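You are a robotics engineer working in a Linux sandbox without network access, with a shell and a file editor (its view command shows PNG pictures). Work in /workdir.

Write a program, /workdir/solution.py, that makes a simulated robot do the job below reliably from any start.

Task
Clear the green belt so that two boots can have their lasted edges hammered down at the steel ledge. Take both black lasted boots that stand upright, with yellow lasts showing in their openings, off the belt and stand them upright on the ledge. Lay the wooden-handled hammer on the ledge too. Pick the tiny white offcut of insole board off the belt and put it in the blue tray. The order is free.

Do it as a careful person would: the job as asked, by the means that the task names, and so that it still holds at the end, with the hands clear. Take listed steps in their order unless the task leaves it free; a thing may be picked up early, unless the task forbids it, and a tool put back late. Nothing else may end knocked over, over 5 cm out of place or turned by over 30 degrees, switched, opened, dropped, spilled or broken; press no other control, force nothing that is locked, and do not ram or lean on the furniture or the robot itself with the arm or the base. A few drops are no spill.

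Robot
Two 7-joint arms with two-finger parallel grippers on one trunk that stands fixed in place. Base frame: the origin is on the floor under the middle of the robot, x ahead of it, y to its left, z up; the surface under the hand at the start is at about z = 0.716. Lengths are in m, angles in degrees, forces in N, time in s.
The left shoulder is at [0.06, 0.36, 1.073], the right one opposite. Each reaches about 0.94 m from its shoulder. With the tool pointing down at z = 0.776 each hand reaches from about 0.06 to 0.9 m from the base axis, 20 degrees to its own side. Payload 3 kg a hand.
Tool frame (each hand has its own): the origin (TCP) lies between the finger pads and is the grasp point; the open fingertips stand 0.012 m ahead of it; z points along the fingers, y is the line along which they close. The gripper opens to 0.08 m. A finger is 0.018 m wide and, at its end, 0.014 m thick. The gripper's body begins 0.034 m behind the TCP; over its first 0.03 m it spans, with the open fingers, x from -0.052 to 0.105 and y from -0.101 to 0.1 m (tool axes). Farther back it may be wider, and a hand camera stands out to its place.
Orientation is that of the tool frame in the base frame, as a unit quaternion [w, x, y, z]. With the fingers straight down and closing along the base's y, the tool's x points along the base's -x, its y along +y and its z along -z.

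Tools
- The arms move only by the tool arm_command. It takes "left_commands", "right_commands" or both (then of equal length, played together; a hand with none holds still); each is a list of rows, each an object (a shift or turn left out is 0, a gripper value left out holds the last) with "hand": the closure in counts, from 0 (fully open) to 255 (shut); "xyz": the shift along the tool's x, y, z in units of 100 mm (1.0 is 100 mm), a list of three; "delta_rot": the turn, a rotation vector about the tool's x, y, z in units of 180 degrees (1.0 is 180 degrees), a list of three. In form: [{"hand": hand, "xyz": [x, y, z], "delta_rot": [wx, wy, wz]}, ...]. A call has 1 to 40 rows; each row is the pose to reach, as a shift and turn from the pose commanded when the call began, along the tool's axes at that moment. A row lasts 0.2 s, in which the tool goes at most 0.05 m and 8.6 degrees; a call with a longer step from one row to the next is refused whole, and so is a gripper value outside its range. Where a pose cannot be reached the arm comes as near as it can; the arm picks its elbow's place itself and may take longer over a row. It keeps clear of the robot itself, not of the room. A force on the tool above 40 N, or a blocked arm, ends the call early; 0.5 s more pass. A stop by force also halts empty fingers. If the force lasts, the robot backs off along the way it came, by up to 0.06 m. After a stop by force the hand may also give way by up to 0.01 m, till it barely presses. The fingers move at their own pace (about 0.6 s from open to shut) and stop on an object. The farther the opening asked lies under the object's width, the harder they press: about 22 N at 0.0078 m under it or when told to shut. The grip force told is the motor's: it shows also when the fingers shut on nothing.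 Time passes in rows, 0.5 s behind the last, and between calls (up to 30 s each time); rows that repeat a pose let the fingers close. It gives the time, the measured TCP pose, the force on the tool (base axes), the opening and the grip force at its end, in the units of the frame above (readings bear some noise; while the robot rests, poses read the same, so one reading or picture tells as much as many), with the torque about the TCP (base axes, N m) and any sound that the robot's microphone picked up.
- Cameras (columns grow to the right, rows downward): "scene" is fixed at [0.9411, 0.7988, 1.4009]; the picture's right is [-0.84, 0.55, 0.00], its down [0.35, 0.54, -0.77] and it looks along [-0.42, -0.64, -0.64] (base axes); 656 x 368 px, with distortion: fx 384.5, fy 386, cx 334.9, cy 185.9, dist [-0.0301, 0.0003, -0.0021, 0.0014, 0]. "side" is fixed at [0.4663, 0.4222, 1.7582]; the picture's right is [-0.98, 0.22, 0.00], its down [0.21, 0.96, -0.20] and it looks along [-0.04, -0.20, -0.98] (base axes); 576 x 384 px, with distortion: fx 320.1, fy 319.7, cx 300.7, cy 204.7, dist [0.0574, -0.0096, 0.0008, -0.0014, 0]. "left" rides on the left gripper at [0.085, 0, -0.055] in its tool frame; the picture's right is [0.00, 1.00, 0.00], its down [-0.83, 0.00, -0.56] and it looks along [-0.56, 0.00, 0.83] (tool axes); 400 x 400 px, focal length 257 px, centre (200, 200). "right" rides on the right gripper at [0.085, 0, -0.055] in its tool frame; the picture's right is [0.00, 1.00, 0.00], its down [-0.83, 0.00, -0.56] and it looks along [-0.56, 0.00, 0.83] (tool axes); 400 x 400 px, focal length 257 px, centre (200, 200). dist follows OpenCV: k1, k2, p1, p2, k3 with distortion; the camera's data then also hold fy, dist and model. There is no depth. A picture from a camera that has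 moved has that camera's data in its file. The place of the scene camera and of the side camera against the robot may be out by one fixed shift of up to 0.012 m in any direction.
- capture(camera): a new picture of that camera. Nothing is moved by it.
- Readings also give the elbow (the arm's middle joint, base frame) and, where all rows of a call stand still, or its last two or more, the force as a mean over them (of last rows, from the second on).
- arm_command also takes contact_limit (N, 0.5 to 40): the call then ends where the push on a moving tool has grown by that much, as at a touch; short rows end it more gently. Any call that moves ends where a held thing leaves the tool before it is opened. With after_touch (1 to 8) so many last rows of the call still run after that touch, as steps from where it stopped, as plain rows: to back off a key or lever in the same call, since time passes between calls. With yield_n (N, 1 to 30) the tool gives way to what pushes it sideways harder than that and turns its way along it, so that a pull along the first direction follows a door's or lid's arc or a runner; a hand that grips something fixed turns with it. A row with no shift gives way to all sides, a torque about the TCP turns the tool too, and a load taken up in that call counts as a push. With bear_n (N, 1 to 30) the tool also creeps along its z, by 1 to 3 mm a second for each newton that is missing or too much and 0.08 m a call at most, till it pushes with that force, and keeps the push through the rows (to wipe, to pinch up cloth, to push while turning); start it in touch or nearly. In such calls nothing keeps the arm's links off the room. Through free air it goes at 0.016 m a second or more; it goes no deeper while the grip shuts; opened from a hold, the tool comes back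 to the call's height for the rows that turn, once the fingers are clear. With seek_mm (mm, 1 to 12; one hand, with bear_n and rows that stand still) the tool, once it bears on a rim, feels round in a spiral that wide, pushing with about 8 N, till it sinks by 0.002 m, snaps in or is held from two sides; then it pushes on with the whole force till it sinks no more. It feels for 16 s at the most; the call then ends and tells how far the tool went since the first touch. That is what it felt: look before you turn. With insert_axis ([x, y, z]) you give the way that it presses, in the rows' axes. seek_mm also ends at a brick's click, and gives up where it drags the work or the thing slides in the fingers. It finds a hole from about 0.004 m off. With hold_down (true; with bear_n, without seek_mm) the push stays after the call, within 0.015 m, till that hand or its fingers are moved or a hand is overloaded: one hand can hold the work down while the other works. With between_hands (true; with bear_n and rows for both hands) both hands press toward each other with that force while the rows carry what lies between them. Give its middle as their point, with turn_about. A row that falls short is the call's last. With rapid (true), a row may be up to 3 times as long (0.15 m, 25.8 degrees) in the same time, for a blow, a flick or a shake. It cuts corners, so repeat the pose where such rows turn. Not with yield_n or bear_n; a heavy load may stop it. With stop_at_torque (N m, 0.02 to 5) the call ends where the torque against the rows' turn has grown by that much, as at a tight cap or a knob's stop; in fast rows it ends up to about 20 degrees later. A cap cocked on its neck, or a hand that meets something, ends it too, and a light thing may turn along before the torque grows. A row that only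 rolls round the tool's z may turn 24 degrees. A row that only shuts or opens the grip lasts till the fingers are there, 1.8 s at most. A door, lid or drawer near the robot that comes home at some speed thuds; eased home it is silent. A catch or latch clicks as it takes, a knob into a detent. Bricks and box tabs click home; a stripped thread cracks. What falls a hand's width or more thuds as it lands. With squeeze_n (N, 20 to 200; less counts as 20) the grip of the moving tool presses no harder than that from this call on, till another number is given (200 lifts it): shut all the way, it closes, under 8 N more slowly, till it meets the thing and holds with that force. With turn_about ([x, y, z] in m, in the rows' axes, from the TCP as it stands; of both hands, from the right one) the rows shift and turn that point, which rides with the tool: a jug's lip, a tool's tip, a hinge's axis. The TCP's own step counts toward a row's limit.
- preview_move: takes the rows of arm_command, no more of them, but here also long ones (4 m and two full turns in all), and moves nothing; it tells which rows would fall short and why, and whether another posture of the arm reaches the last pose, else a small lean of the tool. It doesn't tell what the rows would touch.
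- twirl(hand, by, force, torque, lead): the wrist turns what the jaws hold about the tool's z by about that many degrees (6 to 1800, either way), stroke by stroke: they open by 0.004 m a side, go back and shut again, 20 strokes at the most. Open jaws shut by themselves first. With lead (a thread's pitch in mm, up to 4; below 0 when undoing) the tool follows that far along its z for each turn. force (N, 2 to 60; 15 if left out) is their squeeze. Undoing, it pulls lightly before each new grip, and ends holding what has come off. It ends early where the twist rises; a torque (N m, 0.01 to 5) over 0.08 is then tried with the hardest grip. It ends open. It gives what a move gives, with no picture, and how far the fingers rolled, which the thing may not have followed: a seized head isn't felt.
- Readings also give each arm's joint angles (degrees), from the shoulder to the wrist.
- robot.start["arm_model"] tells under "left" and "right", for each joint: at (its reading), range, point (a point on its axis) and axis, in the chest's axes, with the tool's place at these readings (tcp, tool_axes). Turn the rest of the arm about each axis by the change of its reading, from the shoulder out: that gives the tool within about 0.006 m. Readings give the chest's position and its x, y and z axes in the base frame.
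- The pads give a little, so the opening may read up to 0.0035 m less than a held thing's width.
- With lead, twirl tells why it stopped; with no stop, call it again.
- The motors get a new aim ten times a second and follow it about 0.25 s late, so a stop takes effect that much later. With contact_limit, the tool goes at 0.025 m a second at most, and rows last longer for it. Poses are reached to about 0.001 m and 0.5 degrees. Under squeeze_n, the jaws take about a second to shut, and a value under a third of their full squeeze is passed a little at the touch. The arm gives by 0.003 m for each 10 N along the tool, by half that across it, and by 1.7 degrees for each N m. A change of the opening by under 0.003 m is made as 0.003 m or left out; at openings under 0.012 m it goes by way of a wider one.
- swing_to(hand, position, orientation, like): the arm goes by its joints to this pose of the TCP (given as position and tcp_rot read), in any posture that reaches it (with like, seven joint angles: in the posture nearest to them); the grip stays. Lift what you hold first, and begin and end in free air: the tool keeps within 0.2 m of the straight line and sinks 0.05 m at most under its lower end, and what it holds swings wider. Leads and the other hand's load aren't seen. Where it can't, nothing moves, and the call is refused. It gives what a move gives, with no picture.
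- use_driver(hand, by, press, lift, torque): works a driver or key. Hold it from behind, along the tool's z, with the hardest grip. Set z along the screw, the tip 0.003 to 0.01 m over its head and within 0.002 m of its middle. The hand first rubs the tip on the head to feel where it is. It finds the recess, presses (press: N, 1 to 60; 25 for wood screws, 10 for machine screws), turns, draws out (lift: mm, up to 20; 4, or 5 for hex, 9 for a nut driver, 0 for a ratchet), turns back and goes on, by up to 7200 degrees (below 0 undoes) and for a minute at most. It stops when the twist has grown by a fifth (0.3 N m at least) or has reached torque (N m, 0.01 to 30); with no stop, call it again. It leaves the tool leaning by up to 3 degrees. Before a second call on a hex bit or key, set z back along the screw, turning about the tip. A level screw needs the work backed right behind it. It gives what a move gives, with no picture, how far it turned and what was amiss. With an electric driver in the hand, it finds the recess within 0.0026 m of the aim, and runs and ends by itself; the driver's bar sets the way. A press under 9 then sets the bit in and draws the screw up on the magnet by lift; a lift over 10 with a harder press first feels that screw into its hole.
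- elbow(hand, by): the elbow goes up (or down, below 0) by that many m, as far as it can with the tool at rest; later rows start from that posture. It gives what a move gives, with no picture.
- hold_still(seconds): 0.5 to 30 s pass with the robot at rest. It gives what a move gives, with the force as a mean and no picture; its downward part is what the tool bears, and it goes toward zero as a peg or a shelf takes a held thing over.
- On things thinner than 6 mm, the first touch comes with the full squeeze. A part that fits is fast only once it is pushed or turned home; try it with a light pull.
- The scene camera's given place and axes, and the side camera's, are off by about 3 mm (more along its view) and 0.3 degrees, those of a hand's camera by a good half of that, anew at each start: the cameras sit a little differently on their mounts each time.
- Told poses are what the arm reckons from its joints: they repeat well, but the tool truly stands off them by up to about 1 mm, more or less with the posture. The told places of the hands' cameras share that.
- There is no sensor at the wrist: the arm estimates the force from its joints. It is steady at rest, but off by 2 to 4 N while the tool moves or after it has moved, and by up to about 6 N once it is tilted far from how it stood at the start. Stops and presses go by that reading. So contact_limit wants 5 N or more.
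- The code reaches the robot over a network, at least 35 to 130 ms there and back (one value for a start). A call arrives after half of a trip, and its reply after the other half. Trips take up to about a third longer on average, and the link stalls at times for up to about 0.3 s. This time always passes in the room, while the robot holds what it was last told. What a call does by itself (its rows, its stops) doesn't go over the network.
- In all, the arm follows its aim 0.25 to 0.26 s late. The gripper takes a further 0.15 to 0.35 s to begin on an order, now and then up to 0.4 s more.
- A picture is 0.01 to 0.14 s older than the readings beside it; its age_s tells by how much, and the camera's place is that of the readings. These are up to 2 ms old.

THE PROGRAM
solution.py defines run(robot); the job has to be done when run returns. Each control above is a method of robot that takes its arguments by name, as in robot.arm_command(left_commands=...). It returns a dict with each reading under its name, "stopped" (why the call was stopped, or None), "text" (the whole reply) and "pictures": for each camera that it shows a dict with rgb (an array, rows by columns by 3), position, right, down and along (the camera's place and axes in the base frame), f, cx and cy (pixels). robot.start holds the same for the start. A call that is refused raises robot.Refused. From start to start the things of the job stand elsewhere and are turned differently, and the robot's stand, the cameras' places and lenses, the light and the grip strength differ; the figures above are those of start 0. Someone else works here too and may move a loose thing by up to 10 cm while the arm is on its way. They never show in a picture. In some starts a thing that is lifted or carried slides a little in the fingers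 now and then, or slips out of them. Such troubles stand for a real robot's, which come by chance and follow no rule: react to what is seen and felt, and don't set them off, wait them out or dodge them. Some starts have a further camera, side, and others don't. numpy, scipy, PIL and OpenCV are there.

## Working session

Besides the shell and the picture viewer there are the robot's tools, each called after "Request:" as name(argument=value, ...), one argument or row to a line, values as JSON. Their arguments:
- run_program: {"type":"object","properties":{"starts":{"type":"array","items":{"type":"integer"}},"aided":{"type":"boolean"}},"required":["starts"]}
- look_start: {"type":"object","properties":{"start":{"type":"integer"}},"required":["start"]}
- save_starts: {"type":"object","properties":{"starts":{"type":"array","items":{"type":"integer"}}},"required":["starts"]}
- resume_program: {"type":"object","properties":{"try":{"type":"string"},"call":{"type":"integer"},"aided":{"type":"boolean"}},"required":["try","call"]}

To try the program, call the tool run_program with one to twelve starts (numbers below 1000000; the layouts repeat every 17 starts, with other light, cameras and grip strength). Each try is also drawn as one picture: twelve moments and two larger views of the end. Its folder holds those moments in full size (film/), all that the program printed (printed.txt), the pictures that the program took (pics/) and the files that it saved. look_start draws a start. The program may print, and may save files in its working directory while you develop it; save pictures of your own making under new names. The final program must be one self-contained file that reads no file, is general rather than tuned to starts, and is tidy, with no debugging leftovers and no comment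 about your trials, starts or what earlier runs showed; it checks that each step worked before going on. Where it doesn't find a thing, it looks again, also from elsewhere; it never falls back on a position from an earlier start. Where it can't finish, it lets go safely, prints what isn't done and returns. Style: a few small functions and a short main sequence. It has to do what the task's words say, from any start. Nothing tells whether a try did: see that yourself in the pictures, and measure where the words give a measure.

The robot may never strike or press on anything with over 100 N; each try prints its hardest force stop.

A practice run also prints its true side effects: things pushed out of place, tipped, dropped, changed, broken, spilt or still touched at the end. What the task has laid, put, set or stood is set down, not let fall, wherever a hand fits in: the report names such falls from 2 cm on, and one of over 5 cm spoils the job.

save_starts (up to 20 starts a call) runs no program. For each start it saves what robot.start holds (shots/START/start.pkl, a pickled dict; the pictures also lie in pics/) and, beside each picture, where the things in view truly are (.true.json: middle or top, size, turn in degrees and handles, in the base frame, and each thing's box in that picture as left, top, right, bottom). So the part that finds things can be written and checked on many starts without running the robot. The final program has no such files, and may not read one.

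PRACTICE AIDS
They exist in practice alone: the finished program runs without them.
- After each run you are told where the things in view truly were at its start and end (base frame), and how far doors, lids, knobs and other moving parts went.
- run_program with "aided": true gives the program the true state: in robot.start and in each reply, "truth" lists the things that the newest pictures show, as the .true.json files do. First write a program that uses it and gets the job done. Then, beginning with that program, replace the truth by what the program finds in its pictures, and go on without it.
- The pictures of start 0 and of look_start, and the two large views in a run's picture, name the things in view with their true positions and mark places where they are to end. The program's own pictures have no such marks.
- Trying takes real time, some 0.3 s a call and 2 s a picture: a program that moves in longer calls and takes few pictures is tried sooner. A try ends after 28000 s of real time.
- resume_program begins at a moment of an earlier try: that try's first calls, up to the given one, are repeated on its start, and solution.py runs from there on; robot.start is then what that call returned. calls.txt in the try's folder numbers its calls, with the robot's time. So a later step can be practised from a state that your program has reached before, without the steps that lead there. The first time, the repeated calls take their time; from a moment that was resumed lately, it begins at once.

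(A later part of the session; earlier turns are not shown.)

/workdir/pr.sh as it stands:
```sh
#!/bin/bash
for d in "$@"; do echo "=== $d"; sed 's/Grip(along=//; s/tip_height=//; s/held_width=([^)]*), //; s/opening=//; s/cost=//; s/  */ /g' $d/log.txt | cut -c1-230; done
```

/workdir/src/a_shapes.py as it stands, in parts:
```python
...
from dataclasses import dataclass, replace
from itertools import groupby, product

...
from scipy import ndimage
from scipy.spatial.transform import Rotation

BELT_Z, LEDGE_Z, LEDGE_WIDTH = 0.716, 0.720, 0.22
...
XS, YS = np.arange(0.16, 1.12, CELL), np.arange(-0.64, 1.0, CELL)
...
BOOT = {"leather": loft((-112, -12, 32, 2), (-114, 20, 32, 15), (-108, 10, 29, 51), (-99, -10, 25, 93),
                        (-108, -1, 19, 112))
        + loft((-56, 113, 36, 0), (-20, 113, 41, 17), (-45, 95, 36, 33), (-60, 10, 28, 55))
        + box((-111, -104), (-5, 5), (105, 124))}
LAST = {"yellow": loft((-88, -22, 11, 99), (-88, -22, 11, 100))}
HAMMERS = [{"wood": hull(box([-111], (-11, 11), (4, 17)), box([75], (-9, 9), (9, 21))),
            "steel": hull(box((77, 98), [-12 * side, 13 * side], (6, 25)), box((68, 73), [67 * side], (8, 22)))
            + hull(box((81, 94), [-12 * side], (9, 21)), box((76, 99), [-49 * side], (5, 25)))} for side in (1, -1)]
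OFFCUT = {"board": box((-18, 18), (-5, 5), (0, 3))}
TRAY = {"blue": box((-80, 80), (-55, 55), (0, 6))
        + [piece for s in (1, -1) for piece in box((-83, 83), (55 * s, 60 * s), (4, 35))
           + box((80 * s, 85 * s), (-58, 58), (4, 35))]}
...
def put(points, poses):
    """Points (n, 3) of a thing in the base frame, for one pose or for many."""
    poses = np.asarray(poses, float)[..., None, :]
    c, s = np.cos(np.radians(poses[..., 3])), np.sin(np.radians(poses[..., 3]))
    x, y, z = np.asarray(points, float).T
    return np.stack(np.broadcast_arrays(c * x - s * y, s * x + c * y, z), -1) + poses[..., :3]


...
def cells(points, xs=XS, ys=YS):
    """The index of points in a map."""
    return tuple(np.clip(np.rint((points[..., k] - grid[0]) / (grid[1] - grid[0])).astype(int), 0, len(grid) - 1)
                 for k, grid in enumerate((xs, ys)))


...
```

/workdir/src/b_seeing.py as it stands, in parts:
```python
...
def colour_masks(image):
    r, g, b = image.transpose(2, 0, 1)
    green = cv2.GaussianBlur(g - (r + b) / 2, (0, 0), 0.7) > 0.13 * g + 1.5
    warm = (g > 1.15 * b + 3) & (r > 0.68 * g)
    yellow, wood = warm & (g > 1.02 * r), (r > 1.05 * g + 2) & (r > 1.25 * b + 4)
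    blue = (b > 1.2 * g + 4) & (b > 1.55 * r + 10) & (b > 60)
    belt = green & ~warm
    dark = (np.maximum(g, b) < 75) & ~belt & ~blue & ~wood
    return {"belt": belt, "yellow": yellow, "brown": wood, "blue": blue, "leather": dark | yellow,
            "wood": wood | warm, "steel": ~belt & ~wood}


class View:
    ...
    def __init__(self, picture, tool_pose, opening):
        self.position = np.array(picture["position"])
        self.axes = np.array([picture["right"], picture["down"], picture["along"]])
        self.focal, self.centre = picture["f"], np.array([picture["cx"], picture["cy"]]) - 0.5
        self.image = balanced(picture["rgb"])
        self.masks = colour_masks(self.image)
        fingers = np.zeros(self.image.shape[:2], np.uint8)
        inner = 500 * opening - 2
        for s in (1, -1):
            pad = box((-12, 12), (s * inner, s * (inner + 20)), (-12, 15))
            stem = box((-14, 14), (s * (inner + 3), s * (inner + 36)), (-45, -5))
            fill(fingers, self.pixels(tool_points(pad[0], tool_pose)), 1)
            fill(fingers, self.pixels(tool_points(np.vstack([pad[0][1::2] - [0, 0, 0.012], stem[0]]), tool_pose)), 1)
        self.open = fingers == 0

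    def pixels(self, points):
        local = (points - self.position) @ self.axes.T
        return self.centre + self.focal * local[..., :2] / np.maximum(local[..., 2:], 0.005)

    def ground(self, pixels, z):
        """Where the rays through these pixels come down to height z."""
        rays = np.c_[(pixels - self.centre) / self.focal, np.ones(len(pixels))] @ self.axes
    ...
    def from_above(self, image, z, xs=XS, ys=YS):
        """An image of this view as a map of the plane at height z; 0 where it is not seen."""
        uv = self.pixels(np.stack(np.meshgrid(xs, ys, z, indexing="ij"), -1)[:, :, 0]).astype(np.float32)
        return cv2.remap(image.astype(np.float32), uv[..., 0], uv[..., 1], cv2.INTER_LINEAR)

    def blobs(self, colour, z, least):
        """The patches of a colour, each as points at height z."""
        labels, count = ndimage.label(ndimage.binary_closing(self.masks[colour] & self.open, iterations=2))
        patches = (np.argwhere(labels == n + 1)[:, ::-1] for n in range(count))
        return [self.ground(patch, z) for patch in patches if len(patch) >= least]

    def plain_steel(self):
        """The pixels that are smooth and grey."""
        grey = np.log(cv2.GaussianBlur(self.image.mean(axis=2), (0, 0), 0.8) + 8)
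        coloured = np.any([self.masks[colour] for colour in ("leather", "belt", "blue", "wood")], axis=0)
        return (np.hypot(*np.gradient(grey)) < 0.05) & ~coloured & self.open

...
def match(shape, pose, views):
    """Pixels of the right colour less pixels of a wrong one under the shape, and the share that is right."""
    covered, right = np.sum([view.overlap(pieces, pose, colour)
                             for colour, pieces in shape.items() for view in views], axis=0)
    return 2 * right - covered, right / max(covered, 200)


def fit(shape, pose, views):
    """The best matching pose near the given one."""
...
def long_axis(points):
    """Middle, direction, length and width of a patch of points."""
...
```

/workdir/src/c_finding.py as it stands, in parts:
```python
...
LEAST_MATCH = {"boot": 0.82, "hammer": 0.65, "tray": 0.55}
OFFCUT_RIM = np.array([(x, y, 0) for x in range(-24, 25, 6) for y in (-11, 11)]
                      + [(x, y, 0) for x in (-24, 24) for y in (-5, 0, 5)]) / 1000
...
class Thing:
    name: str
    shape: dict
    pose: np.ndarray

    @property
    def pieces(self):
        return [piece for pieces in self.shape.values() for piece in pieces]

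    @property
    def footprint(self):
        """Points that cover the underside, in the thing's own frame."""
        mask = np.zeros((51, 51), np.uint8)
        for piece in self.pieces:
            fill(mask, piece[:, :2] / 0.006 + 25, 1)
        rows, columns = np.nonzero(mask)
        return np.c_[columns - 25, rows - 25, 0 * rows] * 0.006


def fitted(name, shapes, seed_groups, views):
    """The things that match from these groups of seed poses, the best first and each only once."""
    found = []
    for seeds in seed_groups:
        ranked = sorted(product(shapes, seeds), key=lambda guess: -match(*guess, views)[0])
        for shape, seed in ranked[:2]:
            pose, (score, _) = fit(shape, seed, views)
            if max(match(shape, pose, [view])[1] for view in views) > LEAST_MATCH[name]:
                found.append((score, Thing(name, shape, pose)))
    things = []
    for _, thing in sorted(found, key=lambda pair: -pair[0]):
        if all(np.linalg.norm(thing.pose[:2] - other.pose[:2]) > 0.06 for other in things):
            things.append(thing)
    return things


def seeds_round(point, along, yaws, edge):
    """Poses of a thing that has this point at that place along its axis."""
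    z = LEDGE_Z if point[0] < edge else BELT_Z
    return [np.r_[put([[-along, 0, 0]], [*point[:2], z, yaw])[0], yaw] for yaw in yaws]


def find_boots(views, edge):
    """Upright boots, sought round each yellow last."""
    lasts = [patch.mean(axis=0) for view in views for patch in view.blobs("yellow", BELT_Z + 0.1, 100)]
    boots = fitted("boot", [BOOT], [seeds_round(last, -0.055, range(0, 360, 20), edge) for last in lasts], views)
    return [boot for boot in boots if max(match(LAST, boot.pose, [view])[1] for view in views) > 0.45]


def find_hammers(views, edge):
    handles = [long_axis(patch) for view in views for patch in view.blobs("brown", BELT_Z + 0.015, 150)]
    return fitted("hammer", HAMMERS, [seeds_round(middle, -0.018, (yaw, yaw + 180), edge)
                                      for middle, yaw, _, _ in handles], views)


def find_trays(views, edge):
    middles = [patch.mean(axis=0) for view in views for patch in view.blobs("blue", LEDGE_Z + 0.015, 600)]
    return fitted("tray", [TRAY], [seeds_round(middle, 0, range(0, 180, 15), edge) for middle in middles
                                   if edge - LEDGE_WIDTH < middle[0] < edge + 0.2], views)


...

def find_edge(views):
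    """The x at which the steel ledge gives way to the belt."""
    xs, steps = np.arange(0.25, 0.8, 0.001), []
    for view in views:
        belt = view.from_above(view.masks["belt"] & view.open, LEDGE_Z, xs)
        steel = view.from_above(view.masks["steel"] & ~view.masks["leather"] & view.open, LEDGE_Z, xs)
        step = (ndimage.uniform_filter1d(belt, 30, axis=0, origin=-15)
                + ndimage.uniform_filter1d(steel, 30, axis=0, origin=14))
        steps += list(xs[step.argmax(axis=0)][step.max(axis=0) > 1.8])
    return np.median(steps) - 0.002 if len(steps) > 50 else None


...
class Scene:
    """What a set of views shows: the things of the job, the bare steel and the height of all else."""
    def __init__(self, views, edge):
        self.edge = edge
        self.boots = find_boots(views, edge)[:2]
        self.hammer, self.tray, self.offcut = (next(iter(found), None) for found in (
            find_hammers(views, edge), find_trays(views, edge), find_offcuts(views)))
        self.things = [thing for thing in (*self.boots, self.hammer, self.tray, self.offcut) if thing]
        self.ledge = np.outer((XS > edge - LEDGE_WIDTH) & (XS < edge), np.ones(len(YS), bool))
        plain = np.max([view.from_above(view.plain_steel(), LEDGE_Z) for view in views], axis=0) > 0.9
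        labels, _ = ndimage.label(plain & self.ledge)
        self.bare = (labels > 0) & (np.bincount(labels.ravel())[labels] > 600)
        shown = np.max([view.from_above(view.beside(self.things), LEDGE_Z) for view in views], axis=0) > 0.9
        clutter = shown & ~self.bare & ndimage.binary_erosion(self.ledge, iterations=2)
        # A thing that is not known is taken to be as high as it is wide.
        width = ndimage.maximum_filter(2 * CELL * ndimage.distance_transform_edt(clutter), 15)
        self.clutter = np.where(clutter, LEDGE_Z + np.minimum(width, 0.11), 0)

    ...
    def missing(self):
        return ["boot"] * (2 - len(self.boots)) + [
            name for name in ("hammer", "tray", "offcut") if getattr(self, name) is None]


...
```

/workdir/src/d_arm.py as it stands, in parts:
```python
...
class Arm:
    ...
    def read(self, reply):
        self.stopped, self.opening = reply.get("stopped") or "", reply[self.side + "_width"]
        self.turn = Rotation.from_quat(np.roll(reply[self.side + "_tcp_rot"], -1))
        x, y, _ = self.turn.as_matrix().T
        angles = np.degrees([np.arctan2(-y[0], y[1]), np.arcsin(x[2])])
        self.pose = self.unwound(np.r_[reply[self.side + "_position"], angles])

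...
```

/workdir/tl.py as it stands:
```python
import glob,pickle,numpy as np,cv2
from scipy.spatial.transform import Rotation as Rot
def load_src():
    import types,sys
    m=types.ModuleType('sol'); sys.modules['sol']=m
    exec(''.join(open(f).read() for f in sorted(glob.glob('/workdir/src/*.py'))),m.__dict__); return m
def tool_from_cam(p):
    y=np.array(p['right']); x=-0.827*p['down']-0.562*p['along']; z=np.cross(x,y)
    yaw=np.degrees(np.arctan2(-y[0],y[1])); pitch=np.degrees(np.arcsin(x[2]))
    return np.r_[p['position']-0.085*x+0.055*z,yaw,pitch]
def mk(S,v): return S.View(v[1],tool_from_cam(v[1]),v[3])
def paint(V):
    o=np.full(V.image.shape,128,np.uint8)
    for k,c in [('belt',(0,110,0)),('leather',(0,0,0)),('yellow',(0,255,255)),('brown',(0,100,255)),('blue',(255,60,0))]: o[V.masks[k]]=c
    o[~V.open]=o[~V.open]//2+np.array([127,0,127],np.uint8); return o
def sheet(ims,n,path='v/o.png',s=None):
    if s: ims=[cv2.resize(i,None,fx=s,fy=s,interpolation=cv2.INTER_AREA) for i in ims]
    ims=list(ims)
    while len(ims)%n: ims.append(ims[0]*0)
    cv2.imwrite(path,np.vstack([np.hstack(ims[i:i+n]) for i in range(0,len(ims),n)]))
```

```bash
cd /workdir && ./pr.sh runs/014_start13 | grep -v SCENE | cut -c1-200; python - <<'E'
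import pickle
V=pickle.load(open('runs/014_start13/views.pkl','rb'))
print([(i,v[0],round(v[1]['position'][2],2)) for i,v in enumerate(V) if v[1]['position'][2]<1.08])
E
```

```text
=== runs/014_start13
PLAN 4.1 ('boot', 'left', -0.022, 0.08, turn=0, 0.08, 0, pitch=0)) [ 0.604 0.506 0.716 337.13 ] grasp [ 0.584 0.515 0.808 -22.87 0. ] via [ 0.584 0.515 0.85 -22.87 0. ] place [ 0.346 0.663 0.812 50. 0
 grip 0.0411 True
 .. short left [ 0.58 0.517 0.845 -22.486 -0.404] [ 0.58 0.516 0.85 -22.485 -0.202] stopped in row 6 (left hand): the held thing left the tool; the commanded pose is now the 
 placed False holds False 0.0
PLAN 4.4 ('boot', 'left', -0.022, 0.08, turn=180, 0.08, 0, pitch=0)) [ 0.56 0.278 0.716 108.43 ] grasp [ 0.567 0.257 0.808 -71.57 0. ] via [ 0.567 0.257 0.85 -71.57 0. ] place [ 0.379 0.637 0.812 -60.
 ~ boot [0.576, 0.182, 0.779] 110.0 0
 approach failed
PLAN 4.6 ('boot', 'left', -0.022, 0.08, turn=180, 0.08, 0, pitch=0)) [ 0.577 0.183 0.716 109.15 ] grasp [ 0.584 0.162 0.808 -70.85 0. ] via [ 0.584 0.162 0.85 -70.85 0. ] place [ 0.379 0.637 0.812 -60
 grip 0.0413 True
 set [ 0.0006 0.0005 -0.0007 -0.1007 0.0156]
 placed True holds True 0.0413
 ~ boot [0.366, 0.662, 0.783] 121.0 0
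PLAN 7.6 ('boot', 'left', -0.022, 0.08, turn=0, 0.08, 0, pitch=10)) [ 0.604 0.507 0.716 337.3 ] grasp [ 0.584 0.516 0.809 -22.7 10. ] via [ 0.486 0.451 0.851 -36.35 10. ] place [ 0.346 0.521 0.813 -50
 grip 0.0391 True
 set [ 0. 0.0001 0.0001 -0.2629 0.2087]
 placed True holds True 0.0391
 ~ boot [0.357, 0.506, 0.783] -50.0 0
PLAN 2.1 ('hammer', 'right', 0.052, 0.0035, turn=0, 0.05, 0, pitch=0)) [ 0.652 -0.051 0.716 134.029] grasp [ 0.616 -0.013 0.731 134.029 0. ] via [ 0.616 -0.013 0.766 134.029 0. ] place [ 0.366 0.089 0
 grip 0.0215 True
 set [-0. 0.0008 -0.0001 -0.2096 -0.1318]
 placed True holds True 0.0215
 ~ shoe hammer [0.38, 0.026, 0.733] 110.0 3
PLAN 7.2 ('offcut', 'left', 0, 0, turn=180, 0.032, 0.0, pitch=10)) [ 0.75 0.246 0.716 -152.445] grasp [ 0.75 0.246 0.729 27.555 10. ] via [ 0.75 0.246 0.782 27.555 10. ] place [ 0.319 0.269 0.74 -20. 
 touch [ 0.0003 -0.0009 0.0005 -0.0847 0.1279]
 grip 0.0091 True
 ~ insole offcut [0.314, 0.271, 0.769] 160.0 8
 placed False holds True 0.009
 set [ 0.0005 -0.0002 -0.0002 -0.2364 -0.271 ]
 ~ insole offcut [0.748, 0.244, 0.717] -153.0 0
PLAN 7.3 ('offcut', 'left', 0, 0, turn=180, 0.032, 0.0, pitch=0)) [ 0.75 0.247 0.716 -153.134] grasp [ 0.75 0.247 0.728 26.866 0. ] via [ 0.75 0.247 0.781 26.866 0. ] place [ 0.319 0.268 0.74 -20. 18.
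 touch [ 0.0001 0.0003 0.0003 -0.0645 -0. ]
 grip 0.0091 True
 ~ insole offcut [0.312, 0.269, 0.771] 160.0 17
 placed False holds True 0.0091
 .. short left [ 0.646 0.251 0.782 15.642 4.62 ] [ 0.75 0.247 0.781 26.866 0. ] stopped in row 21 (left hand): the held thing left the tool; the commanded pose is now the
 ~ insole offcut [0.618, 0.25, 0.717] -163.0 0
PLAN 6.9 ('offcut', 'left', 0, 0, turn=180, 0.032, 0.0, pitch=10)) [ 0.619 0.252 0.716 -163.417] grasp [ 0.619 0.252 0.729 16.583 10. ] via [ 0.619 0.252 0.782 16.583 10. ] place [ 0.319 0.268 0.74 -2
 touch [-0.0005 0.0006 0.0005 0.2373 -0.1305]
 grip 0.0088 True
 ~ insole offcut [0.313, 0.269, 0.772] 160.0 8
 placed False holds True 0.0088
 set [ 0. 0.0005 -0.0003 0.0023 0.3319]
 ~ insole offcut [0.617, 0.252, 0.717] -163.0 0
PLAN 7.1 ('offcut', 'left', 0, 0, turn=180, 0.032, 0.0, pitch=0)) [ 0.618 0.254 0.716 -162.595] grasp [ 0.618 0.254 0.728 17.405 0. ] via [ 0.618 0.254 0.781 17.405 0. ] place [ 0.319 0.269 0.74 -20. 
 touch [ 0.0001 -0. 0.0004 -0.2658 -0.2267]
 grip 0.0091 True
 ~ insole offcut [0.312, 0.271, 0.77] 160.0 18
 placed False holds True 0.0091
 set [-0.0006 -0.0002 0.0007 0. -0.1134]
 ~ insole offcut [0.616, 0.253, 0.717] -164.0 0
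PLAN 6.9 ('offcut', 'left', 0, 0, turn=180, 0.032, 0.0, pitch=10)) [ 0.618 0.255 0.716 -163.181] grasp [ 0.618 0.255 0.729 16.819 10. ] via [ 0.618 0.255 0.782 16.819 10. ] place [ 0.319 0.269 0.74 -2
 touch [ 0.0003 0.0004 0.0005 -0.0077 -0.0246]
 grip 0.0088 True
 ~ insole offcut [0.313, 0.271, 0.77] 160.0 8
 placed False holds True 0.0088
 set [ 0.0002 -0.0001 -0.0004 0.0965 -0.2606]
 ~ insole offcut [0.616, 0.255, 0.717] -163.0 0
PLAN 7.0 ('offcut', 'left', 0, 0, turn=180, 0.032, 0.0, pitch=0)) [ 0.618 0.256 0.716 -162.83 ] grasp [ 0.618 0.256 0.728 17.17 0. ] via [ 0.618 0.256 0.781 17.17 0. ] place [ 0.319 0.268 0.74 -20. 18
 touch [ 0.0004 0.0002 0.0003 -0.2127 -0. ]
 grip 0.0091 True
 ~ insole offcut [0.311, 0.27, 0.771] 160.0 17
 placed False holds True 0.0091
 set [-0.0002 0.0002 0.0009 -0.1133 -0.1298]
 ~ insole offcut [0.616, 0.256, 0.717] -164.0 0
PLAN 7.2 ('offcut', 'left', 0, 0, turn=180, 0.032, 0.0, pitch=18)) [ 0.617 0.259 0.716 -163.251] grasp [ 0.617 0.259 0.73 16.749 18. ] via [ 0.617 0.259 0.783 16.749 18. ] place [ 0.319 0.27 0.74 -20.
 touch [ 0.0002 0.0005 0.0004 -0.3654 0.0269]
 grip 0.009 True
 .. short left [ 0.37 0.268 0.783 -13.649 17.878] [ 0.319 0.27 0.783 -20. 18. ] stopped in row 16 (left hand): the held thing left the tool; the commanded pose is now the
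 placed False holds False 0.0
 ~ insole offcut [0.391, 0.268, 0.721] -179.0 0
Not done: offcut not found
[(5, 'left t=23', np.float64(1.02)), (6, 'left t=25', np.float64(0.92)), (7, 'left t=31', np.float64(0.86)), (13, 'left t=61', np.float64(1.02)), (14, 'left t=63', np.float64(0.92)), (20, 'left t=92', np.float64(1.02)), (21, 'left t=94', np.float64(0.92)), (22, 'left t=100', np.float64(0.86)), (28, 'left t=144', np.float64(1.03)), (29, 'left t=146', np.float64(0.93)), (30, 'left t=152', np.float64(0.88)), (36, 'right t=194', np.float64(1.01)), (37, 'right t=196', np.float64(0.84)), (38, 'right t=203', np.float64(0.79)), (44, 'left t=248', np.float64(1.03)), (45, 'left t=251', np.float64(0.85)), (46, 'left t=270', np.float64(0.86)), (52, 'left t=316', np.float64(1.02)), (53, 'left t=319', np.float64(0.84)), (54, 'left t=338', np.float64(0.86)), (60, 'left t=378', np.float64(1.03)), (61, 'left t=381', np.float64(0.85)), (62, 'left t=398', np.float64(0.86)), (68, 'left t=446', np.float64(1.02)), (69, 'left t=448', np.float64(0.84)), (70, 'left t=466', np.float64(0.86)), (76, 'left t=512', np.float64(1.03)), (77, 'left t=515', np.float64(0.85)), (78, 'left t=532', np.float64(0.86)), (84, 'left t=578', np.float64(1.02)), (85, 'left t=581', np.float64(0.84)), (86, 'left t=598', np.float64(0.86)), (92, 'left t=642', np.float64(1.04)), (93, 'left t=645', np.float64(0.87))]
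```

```bash
cd /workdir && python - <<'E'
from tl import *
S=load_src()
V=pickle.load(open('runs/014_start13/views.pkl','rb'))
ims=[];ims2=[]
for i in (46,54,45,len(V)-2):
    v=mk(S,V[i]); ims.append(np.clip(v.image,0,255).astype(np.uint8)[...,::-1]); ims2.append(paint(v))
    print(i,[ (t['name'],t['centre'],t['yaw']) for t in V[i][2] if 'tray' in t['name']])
sheet(ims+ims2,4)
print(len(V))
E
ls runs/014_start13
```

```text
46 [('scrap tray', [0.305, 0.294, 0.738], -86.0)]
54 [('scrap tray', [0.305, 0.294, 0.738], -86.0)]
45 [('scrap tray', [0.305, 0.294, 0.738], -86.0)]
103 [('scrap tray', [0.305, 0.294, 0.738], -86.0)]
105
calls.txt
film
film.png
log.txt
pics
printed.txt
q.pkl
solution.py
views.pkl
```

View /workdir/v/o.png

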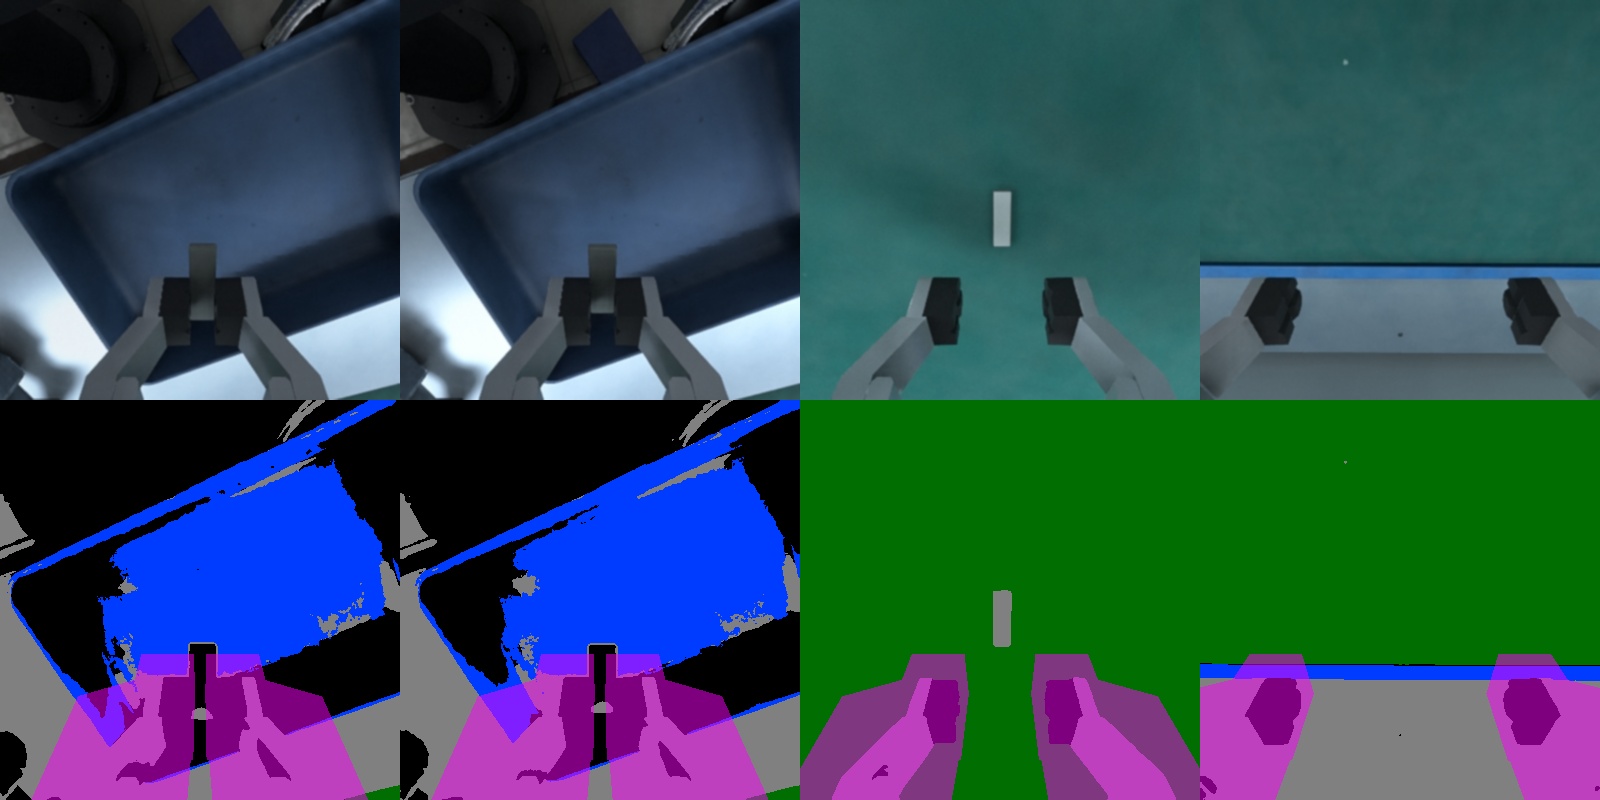

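```bash
cd /workdir && python - <<'E'
from tl import *
S=load_src()
V=pickle.load(open('runs/014_start13/views.pkl','rb'))
ims=[]
for i in range(94,105):
    v=mk(S,V[i]); u=v.pixels(np.array([0.391,0.268,0.722]))
    if not(10<u[0]<390 and 10<u[1]<390): continue
    im=np.clip(v.image,0,255).astype(np.uint8)[...,::-1]
    c=cv2.getRectSubPix(im,(80,80),tuple(map(float,u))); c=cv2.resize(c,(320,320),interpolation=cv2.INTER_CUBIC)
    cv2.putText(c,str(i),(2,12),0,0.5,(0,255,255)); ims.append(c); print(i,v.position,u, v.image[int(u[1]),int(u[0])])
sheet(ims,4)
E
```

```text
95 [0.3607 0.1207 1.2196] [279.89628423 127.69073363] [110.81399 128.73045 133.13268]
98 [0.3605 0.5514 1.2207] [ 49.44279258 126.55473971] [110.99602 127.91358 132.10175]
102 [0.4801 0.2501 1.1001] [211.9522887   65.11988771] [116.53816 131.35297 135.12712]
```

View /workdir/v/o.png

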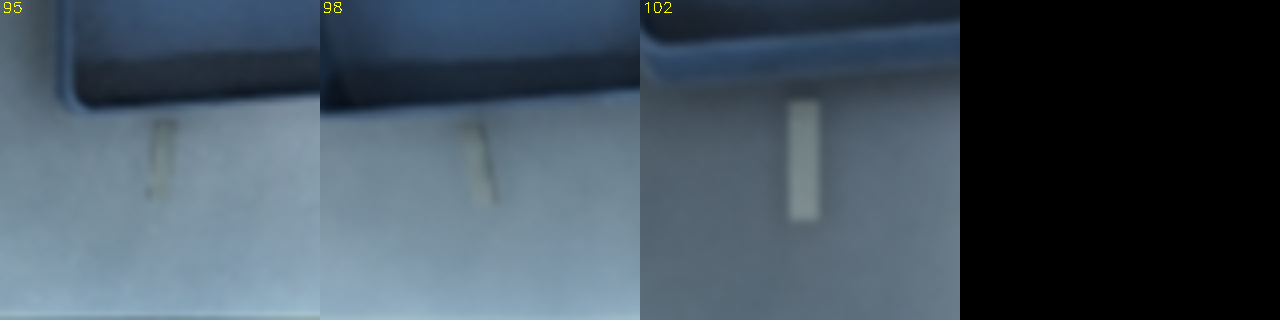

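```bash
cd /workdir && python - <<'E'
from tl import *
S=load_src()
ims=[]
for f in ['009_start0','010_start0','013_start0','014_start13','014_start4','014_start5','014_start9','009_start5']:
    try: V=pickle.load(open(f'runs/{f}/views.pkl','rb'))
    except Exception as e: print(f,e); continue
    n=0
    for i in range(len(V)-1,-1,-1):
        t=[t for t in V[i][2] or [] if t['name']=='shoe hammer']
        if not t or t[0]['centre'][0]>0.5: continue
        v=mk(S,V[i]); u=v.pixels(np.array(t[0]['centre']))
        if not(40<u[0]<360 and 40<u[1]<300) or v.position[2]<1.08: continue
        im=np.clip(v.image,0,255).astype(np.uint8)[...,::-1]
        c=cv2.getRectSubPix(im,(160,160),tuple(map(float,u))); c=cv2.resize(c,(320,320),interpolation=cv2.INTER_CUBIC)
        cv2.putText(c,f+' '+str(i),(2,12),0,0.5,(0,255,255)); ims.append(c); n+=1
        if n==2: break
sheet(ims,5)
E
```

```text
013_start0 [Errno 2] No such file or directory: 'runs/013_start0/views.pkl'
```

View /workdir/v/o.png

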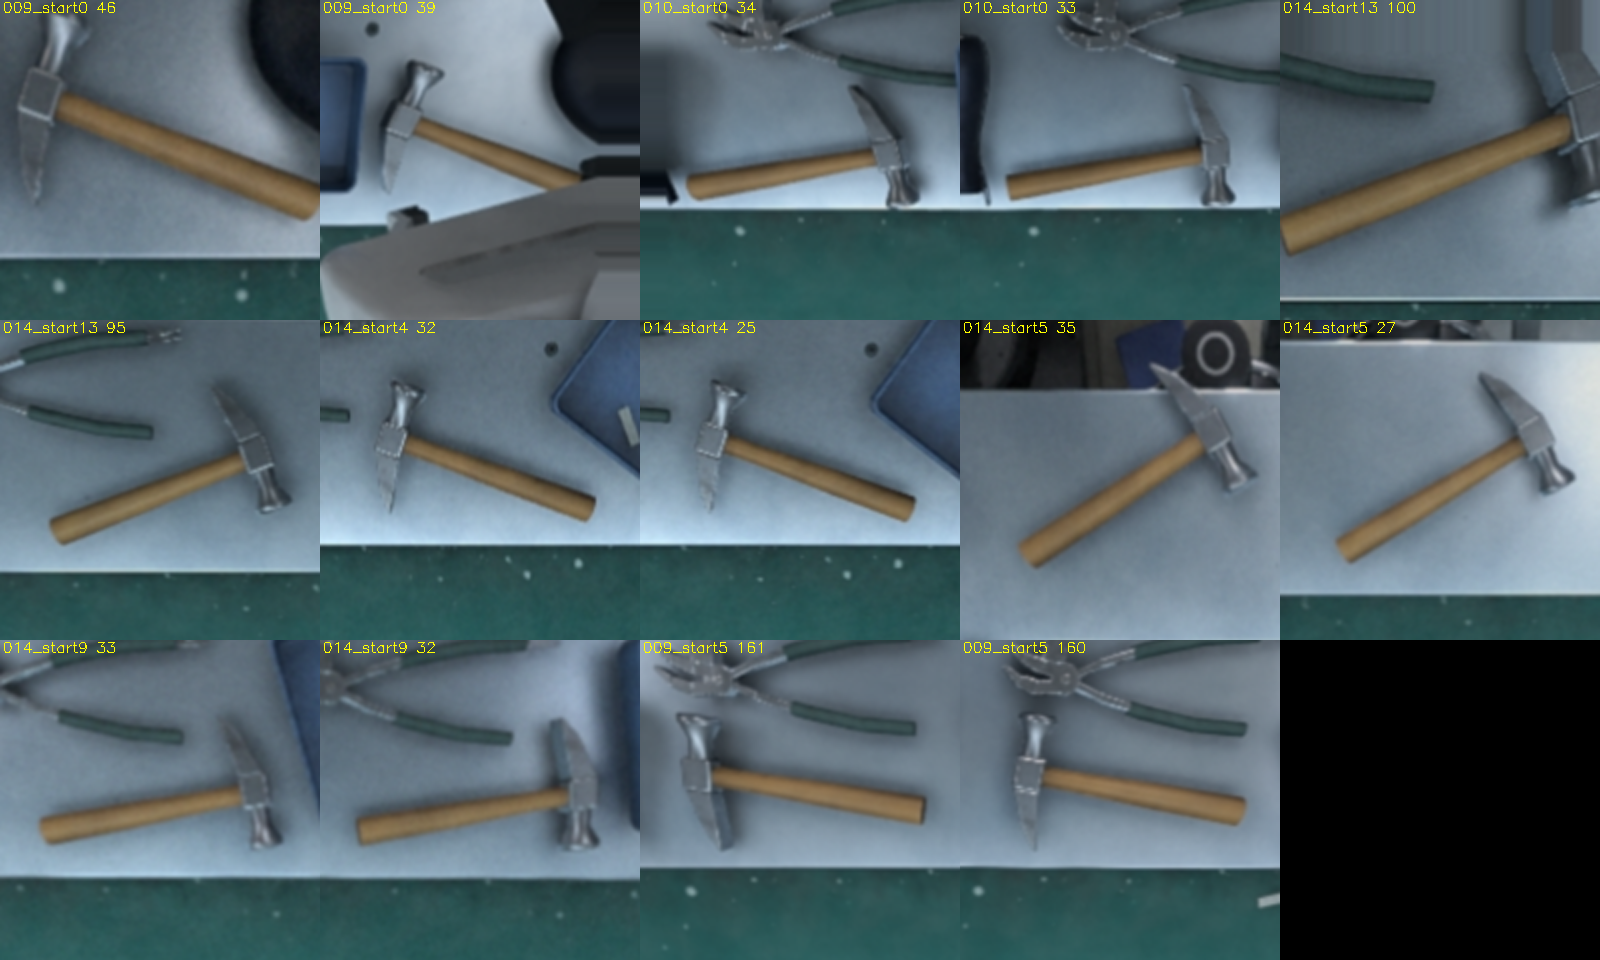

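```bash
cd /workdir && ./pr.sh runs/014_start4 | grep -v SCENE | tail -12 | cut -c1-220; python - <<'E'
import pickle,numpy as np
for f in ['014_start4','014_start9']:
  Q=pickle.load(open(f'runs/{f}/q.pkl','rb'))
  print(f)
  for q in Q:
    if q[4][2]<0.7365 and q[0]>150: print(round(q[0],1),q[1],np.round(q[4],4),np.round(q[6],1),(q[7] or '')[:110])
E
```

```text
PLAN 2.9 ('hammer', 'right', 0.052, 0.0035, turn=180, 0.05, 0, pitch=0)) [ 0.696 -0.023 0.716 346.949] grasp [ 0.747 -0.035 0.731 166.949 0. ] via [ 0.747 -0.035 0.766 166.949 0. ] place [ 0.422 0.095 0.735 70. 0. ]
 grip 0.0212 True
 set [-0.0001 0.0006 0.0016 0.0498 0.1596]
 placed True holds True 0.0212
 ~ shoe hammer [0.447, 0.14, 0.733] -110.0 3
PLAN 4.1 ('offcut', 'left', 0, 0, turn=0, 0.032, 0.0, pitch=10)) [ 0.771 0.115 0.716 63.464] grasp [ 0.771 0.115 0.729 63.464 10. ] via [ 0.452 0.232 0.782 41.732 10. ] place [ 0.382 0.302 0.739 20. 10. ]
 touch [-0.0001 -0.0004 0.002 0.0044 0.0542]
 grip 0.0088 True
 .. short left [ 0.387 0.297 0.782 21.429 10.099] [ 0.382 0.302 0.782 20. 10. ] stopped in row 7 (left hand): the held thing left the tool; the commanded pose is now the 
 placed False holds False 0.0028
 ~ insole offcut [0.399, 0.28, 0.725] 26.0 0
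Done.
014_start4
193.3 left [0.7697 0.12   0.7344] [ 1.3 -1.4  1.1] 
195.3 left [0.7696 0.1195 0.7315] [ 2.4 -2.   1.4] stopped in row 7 (left hand): the force on the tool changed by as much as was asked; the commanded pose now li
196.7 left [0.7696 0.1195 0.7314] [ 1.7 -1.6  1.5] stopped in row 4 (left hand): the force on the tool changed by as much as was asked; the commanded pose now li
197.5 left [0.7697 0.1194 0.7326] [ 2.1 -2.4  0.7] 
199.7 left [0.7693 0.1199 0.7322] [ 1.6 -2.2 -0.2] 
014_start9
201.6 right [ 0.5847 -0.103   0.733 ] [ 0.   0.9 -0.7] 
204.2 right [ 0.5846 -0.1033  0.7282] [ 1.1  0.4 -0.5] stopped in row 9 (right hand): the force on the tool changed by as much as was asked; the commanded pose now l
205.0 right [ 0.5846 -0.1032  0.7292] [ 2.1  0.4 -1.1] 
206.8 right [ 0.5847 -0.1033  0.7291] [ 1.1  0.6 -0.9] 
```

```bash
cd /workdir && python - <<'E'
import pickle,numpy as np
Q=pickle.load(open(f'runs/014_start4/q.pkl','rb'))
print({q[7][q[7].index(':'):] for q in Q if q[7]})
E
cat t_find.py | head -60; cat t_off.py | head -40; ls runs/007_start17 runs/006_start1 runs/008_start27
```

```text
{': the held thing left the tool; the commanded pose is now the measured one', ": the force on the tool changed by as much as was asked; the commanded pose now lies on the row's line, as far along as the tool got"}
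import tl,pickle,glob,numpy as np,time
S=tl.load_src()
def cmp(th,T,name,sym=360):
    c=[t for t in T if t['name']==name]
    if not c: return 'notruth'
    t=min(c,key=lambda t:np.linalg.norm(np.array(t['centre'][:2])-th.pose[:2]))
    d=th.pose[:2]-t['centre'][:2]; a=np.radians(t['yaw'])
    return '(%5.1f %5.1f %5.1f)'%(1000*(d@[np.cos(a),np.sin(a)]),1000*(d@[-np.sin(a),np.cos(a)]),(th.pose[3]-t['yaw']+sym/2)%sym-sym/2)
if __name__=='__main__':
  for f in sorted(glob.glob('runs/007_*/survey.pkl')):
    V,T=pickle.load(open(f,'rb')); vs=[tl.mk(S,v) for v in V]
    edge=[t for t in T if t['name']=='steel ledge'][0]['top'][0]+0.12
    t0=time.time(); o=[f[9:16]]
    for fn,name,sym in((lambda:S.find_boots(vs),'lasted boot',360),(lambda:S.find_hammers(vs),'shoe hammer',360),(lambda:S.find_trays(vs,edge),'scrap tray',180)):
        for th in fn(): o+=[th.name[0],cmp(th,T,name,sym),'%.2f'%max(S.match(th.shape,th.pose,[v])[1] for v in vs)]
    print(*o,'%.1fs'%(time.time()-t0))
import tl,pickle,glob,numpy as np,time
from t_find import cmp,S
for f in sorted(glob.glob('runs/007_*/survey.pkl')):
    V,T=pickle.load(open(f,'rb')); vs=[tl.mk(S,v) for v in V]
    t0=time.time(); o=[f[9:16]]
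    for c,th,l,w in S.find_offcuts(vs): o+=[cmp(th,T,'insole offcut',180),'c%.1f %.0fx%.0f'%(c,l*1e3,w*1e3)]
    print(*o,'%.1fs'%(time.time()-t0))
for f in sorted(glob.glob('runs/006_*/views.pkl')):
    V=pickle.load(open(f,'rb')); print(f)
    for i,v in enumerate(V):
        if 'axes' in v[1] or 'dist' in v[1] and np.any(v[1]['dist']): continue
        o=[]
        for c,th,l,w in S.find_offcuts([tl.mk(S,v)]): o+=[cmp(th,v[2],'insole offcut',180),'c%.1f %.0fx%.0f'%(c,l*1e3,w*1e3)]
        if 'offcut' in v[0] or 'end' in v[0] or (o and ('notruth' in o or len(o)>2)): print('  ',i,v[0],*o)
runs/006_start1:
calls.txt
film
film.png
pics
printed.txt
solution.py
views.pkl

runs/007_start17:
calls.txt
film
film.png
pics
printed.txt
solution.py
survey.pkl

runs/008_start27:
calls.txt
film
film.png
pics
post.pkl
printed.txt
solution.py
```

```bash
cd /workdir && python - <<'E'
import re
p='src/b_seeing.py'; s=open(p).read()
s=s.replace('''    blue = (b > 1.2 * g + 4) & (b > 1.55 * r + 10) & (b > 60)
    belt = green & ~warm
    dark = (np.maximum(g, b) < 75) & ~belt & ~blue & ~wood
    return {"belt": belt, "yellow": yellow, "brown": wood, "blue": blue, "leather": dark | yellow,
            "wood": wood | warm, "steel": ~belt & ~wood}
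''','''    blue = (b > 1.2 * g + 4) & (b > 1.55 * r + 10) & (b > 60)
    belt = green & ~warm
    dark = (np.maximum(g, b) < 75) & ~belt & ~blue & ~wood
    return {"belt": belt, "yellow": yellow, "brown": wood, "blue": blue, "leather": dark | yellow,
            "wood": wood | warm, "steel": ~belt & ~wood, "plastic": blue | dark & (b > 1.15 * g) & (b > 1.3 * r)}
''')
s=s.replace('''        self.open = fingers == 0

''','''        self.open = fingers == 0
        self.plain = self.plain_steel()
        # A hammer's head is steel like the ledge, but a disc of this radius (in pixels) does not fit on it.
        radius = 0.014 * self.focal / (self.position[2] - BELT_Z)
        ledge = ndimage.distance_transform_edt(ndimage.distance_transform_edt(self.plain) < radius) <= radius
        self.masks["head"] = self.masks["steel"] & ~ledge

''')
open(p,'w').write(s)
p='src/a_shapes.py'; s=open(p).read()
s=s.replace('"steel": hull','"head": hull').replace('TRAY = {"blue":','TRAY = {"plastic":')
open(p,'w').write(s)
p='src/c_finding.py'; s=open(p).read()
s=s.replace('view.plain_steel()','view.plain')
open(p,'w').write(s)
E
python - <<'E'
import sys; sys.path.insert(0,'/workdir')
from tl import *
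S=load_src()
ims=[];ims2=[]
for f,i in (('014_start13',46),('014_start13',95),('014_start5',27),('014_start9',32),('014_start4',25)):
    V=pickle.load(open(f'/workdir/runs/{f}/views.pkl','rb'))
    v=mk(S,V[i]); ims.append(np.clip(v.image,0,255).astype(np.uint8)[...,::-1]); o=paint(v); o[v.masks['head']&~v.masks['leather']]=(255,255,255); o[v.masks['plastic']]=(255,100,0); ims2.append(o)
sheet(ims+ims2,5,s=0.8)
E
```

```text
(no output)
```

View /workdir/v/o.png

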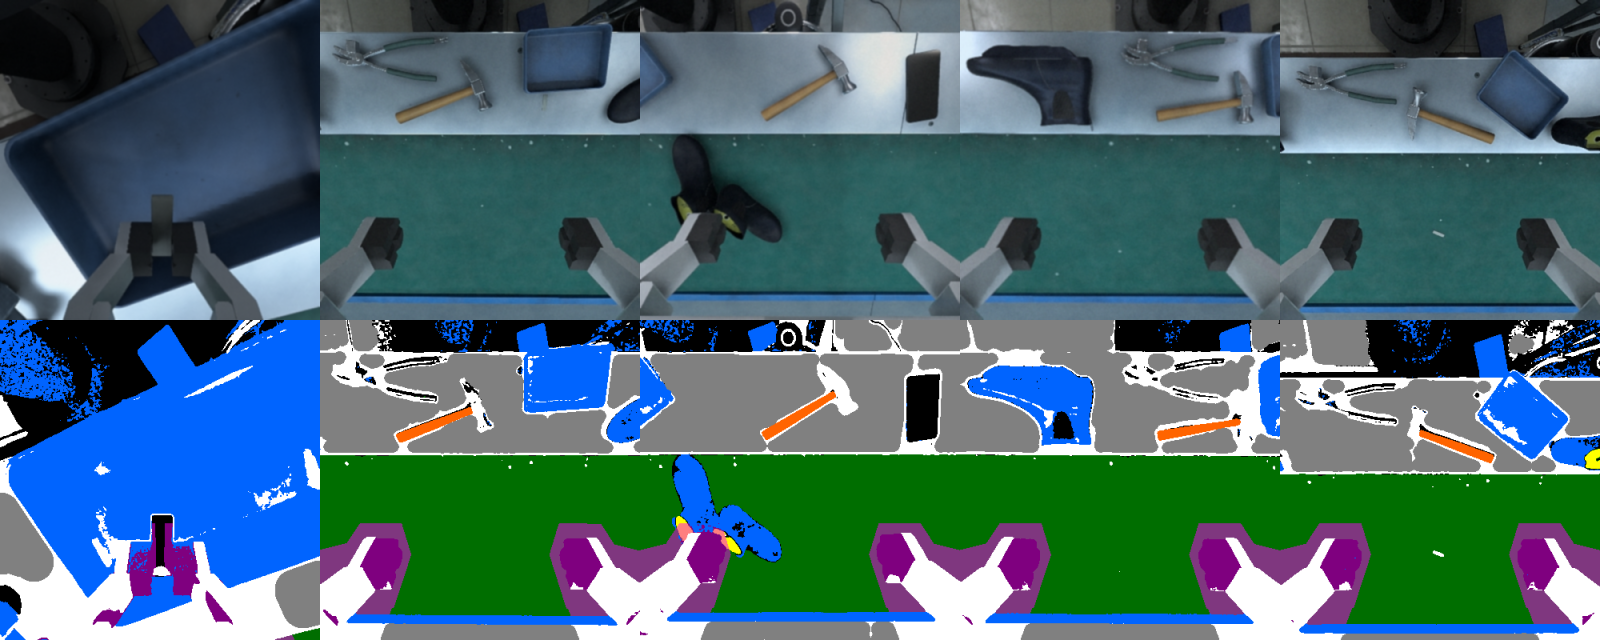

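```bash
cd /workdir && python - <<'E'
p='src/c_finding.py'; s=open(p).read()
a=s.index('def fitted('); b=s.index('def find_edge(')
s=s[:a]+'''def fitted(name, shapes, seed_groups, views):
    """The things that match from the best seed pose of each group, the best first."""
    things = []
    for seeds in seed_groups:
        shape, seed = max(product(shapes, seeds), key=lambda guess: match(*guess, views)[0])
        pose, (score, _) = fit(shape, seed, views)
        if max(match(shape, pose, [view])[1] for view in views) > LEAST_MATCH[name]:
            things.append(Thing(name, shape, pose, score))
    return sorted(things, key=lambda thing: -thing.score)


def ground_z(point, edge):
    return LEDGE_Z if point[0] < edge else BELT_Z


def seeds_round(point, along, yaws, edge):
    """Poses of a thing that has this point at that place along its axis."""
    return [np.r_[put([[-along, 0, 0]], [*point[:2], ground_z(point, edge), yaw])[0], yaw] for yaw in yaws]


def find_boots(views, edge):
    """The two upright boots that match best and do not overlap, sought all round each yellow last."""
    lasts = []
    for patch in sorted((patch for view in views for patch in view.blobs("yellow", BELT_Z + 0.1, 100)), key=len)[::-1]:
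        if all(np.linalg.norm(patch.mean(axis=0) - last) > 0.015 for last in lasts):
            lasts.append(patch.mean(axis=0))
    groups = [seeds_round(last, -0.055, range(yaw, yaw + 90, 15), edge) for last in lasts for yaw in (0, 90, 180, 270)]
    boots = [boot for boot in fitted("boot", [BOOT], groups, views)
             if max(match(LAST, boot.pose, [view])[1] for view in views) > 0.45]
    pairs = [pair for pair in combinations(boots, 2) if cdist(*(put(BOOT_AXIS, boot.pose) for boot in pair)).min() > 0.045]
    return max(pairs, key=lambda pair: pair[0].score + pair[1].score, default=boots[:1])


def find_hammers(views, edge):
    handles = [long_axis(patch) for view in views for patch in view.blobs("brown", BELT_Z + 0.015, 150)]
    return fitted("hammer", HAMMERS, [seeds_round(middle, along, [yaw + flip], edge) for middle, yaw, _, _ in handles
                                      for flip in (0, 180) for along in [-0.018]], views)


def find_trays(views, edge):
    middles = [patch.mean(axis=0) for view in views for patch in view.blobs("blue", LEDGE_Z + 0.015, 600)]
    return fitted("tray", [TRAY], [seeds_round(middle, 0, range(0, 180, 15), edge) for middle in middles
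                                   if edge - LEDGE_WIDTH < middle[0] < edge + 0.2], views)


def light_patches(view, image, contrast):
    """Small patches of an image of the view that stand out from a plain ground, each as pose, length and width."""
    xs, ys = np.arange(XS[0], XS[-1], 0.001), np.arange(YS[0], YS[-1], 0.001)
    values = view.from_above(np.clip(image, 1, 255), BELT_Z + 0.003, xs, ys)
    seen = view.from_above(view.open, BELT_Z + 0.003, xs, ys) > 0.99
    ground = cv2.medianBlur(np.rint(values).astype(np.uint8), 41).astype(np.float32)
    labels, _ = ndimage.label(seen & (values > (1 + contrast) * ground + 20 * contrast))
    for label, window in enumerate(ndimage.find_objects(labels), 1):
        patch, light = labels[window] == label, (values - ground)[window]
        if 200 < patch.sum() < 1200:
            core = np.argwhere(patch & (light > 0.5 * np.percentile(light[patch], 80)))
            middle, yaw, length, width = long_axis((core + [w.start for w in window]) * 0.001 + [xs[0], ys[0]])
            pose = np.r_[middle, BELT_Z, yaw]
            rim = cells(put(OFFCUT_RIM, pose), xs, ys)
            around = values[rim][seen[rim]]
            if len(around) > 12 and np.median(values[window][patch]) > (1 + 0.67 * contrast) * np.percentile(around, 85):
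                yield pose, length, width


def find_offcuts(views):
    """Patches of the offcut's size, the truest first: lighter than the belt or the tray, or warmer than the steel."""
    found = []
    for view in views:
        red, blue = view.image[..., 0], view.image[..., 2]
        warmth = np.where(red > 70, 150 * red / (blue + 1), 105)
        for image, contrast, doubt in ((red, 0.3, 0), (warmth, 0.06, 0.3)):
            for pose, length, width in light_patches(view, image, contrast):
                error = doubt + np.hypot((length - 0.036) / 0.005, (width - 0.0102) / 0.0028)
                found += [Thing("offcut", OFFCUT, pose, -error)] * int(error < 1 + doubt)
    return sorted(found, key=lambda thing: -thing.score)


'''+s[b:]
s=s.replace('''    pose: np.ndarray

    @property
    def pieces''','''    pose: np.ndarray
    score: float

    @property
    def pieces''')
s=s.replace('''OFFCUT_RIM =''','''BOOT_AXIS = np.linspace([-0.08, 0, 0], [0.08, 0, 0], 9)
OFFCUT_RIM =''')
s=s.replace("find_boots(views, edge)[:2]","find_boots(views, edge)")
open(p,'w').write(s)
p='src/a_shapes.py'; s=open(p).read()
s=s.replace("import groupby, product","import combinations, groupby, product").replace("from scipy.spatial.transform","from scipy.spatial.distance import cdist\nfrom scipy.spatial.transform")
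open(p,'w').write(s)
E
cat > t_all.py <<'E'
import tl,pickle,glob,numpy as np,time,sys
S=tl.load_src()
NAMES={'boot':('lasted boot',360),'hammer':('shoe hammer',360),'tray':('scrap tray',180),'offcut':('insole offcut',180)}
def err(th,T):
    name,sym=NAMES[th.name]
    c=[t for t in T if t['name']==name]
    if not c: return None
    t=min(c,key=lambda t:np.linalg.norm(np.array(t['centre'][:2])-th.pose[:2]))
    d=th.pose[:2]-t['centre'][:2]; a=np.radians(t['yaw'])
    return np.array([1000*(d@[np.cos(a),np.sin(a)]),1000*(d@[-np.sin(a),np.cos(a)]),(th.pose[3]-t['yaw']+sym/2)%sym-sym/2])
def surveys(f):
    if f.endswith('survey.pkl'):
        V,T=pickle.load(open(f,'rb')); yield 0,V,T; return
    V=pickle.load(open(f,'rb')); cur=[]
    for i,v in enumerate(V+[None]):
        if v is not None and v[1]['position'][2]>1.085 and v[3]>0.075: cur.append(v)
        else:
            if len(cur)>=5: yield i-len(cur),cur,[t for v in cur[::-1] for t in v[2] or []]
            cur=[]
if __name__=='__main__':
  for f in sys.argv[1:]:
    seen=set()
    for i,V,T in surveys(f):
        key=str(sorted({(t['name'],tuple(np.round(t['centre'],2))) for t in T}))
        if key in seen: continue
        seen.add(key)
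        t0=time.time(); vs=[tl.mk(S,v) for v in V]; sc=S.Scene(vs,S.find_edge(vs)); o=[f[5:16],i,len(V)]
        for th in sc.things:
            e=err(th,T); bad=e is None or np.hypot(*e[:2])>(14 if th.name=='hammer' else 7) or abs(e[2])>5
            o+=[th.name[0]+('!!' if bad else '')+('?' if e is None else '(%.0f %.0f %.0f)'%tuple(e))]
        print(*o,sc.missing() or '','%.1fs'%(time.time()-t0),flush=True)
E
(python t_all.py runs/007_*/survey.pkl runs/014_start{5,9}/views.pkl > v/a.txt 2>&1 &  python t_all.py runs/014_start{13,4}/views.pkl runs/01[0-2]*/views.pkl > v/b.txt 2>&1; wait); cat v/a.txt v/b.txt
```

```text
Traceback (most recent call last):
  File "/workdir/t_all.py", line 24, in <module>
    key=str(sorted({(t['name'],tuple(np.round(t['centre'],2))) for t in T}))
                                              ~^^^^^^^^^^
KeyError: 'centre'
Traceback (most recent call last):
  File "/workdir/t_all.py", line 24, in <module>
    key=str(sorted({(t['name'],tuple(np.round(t['centre'],2))) for t in T}))
                                              ~^^^^^^^^^^
KeyError: 'centre'
```

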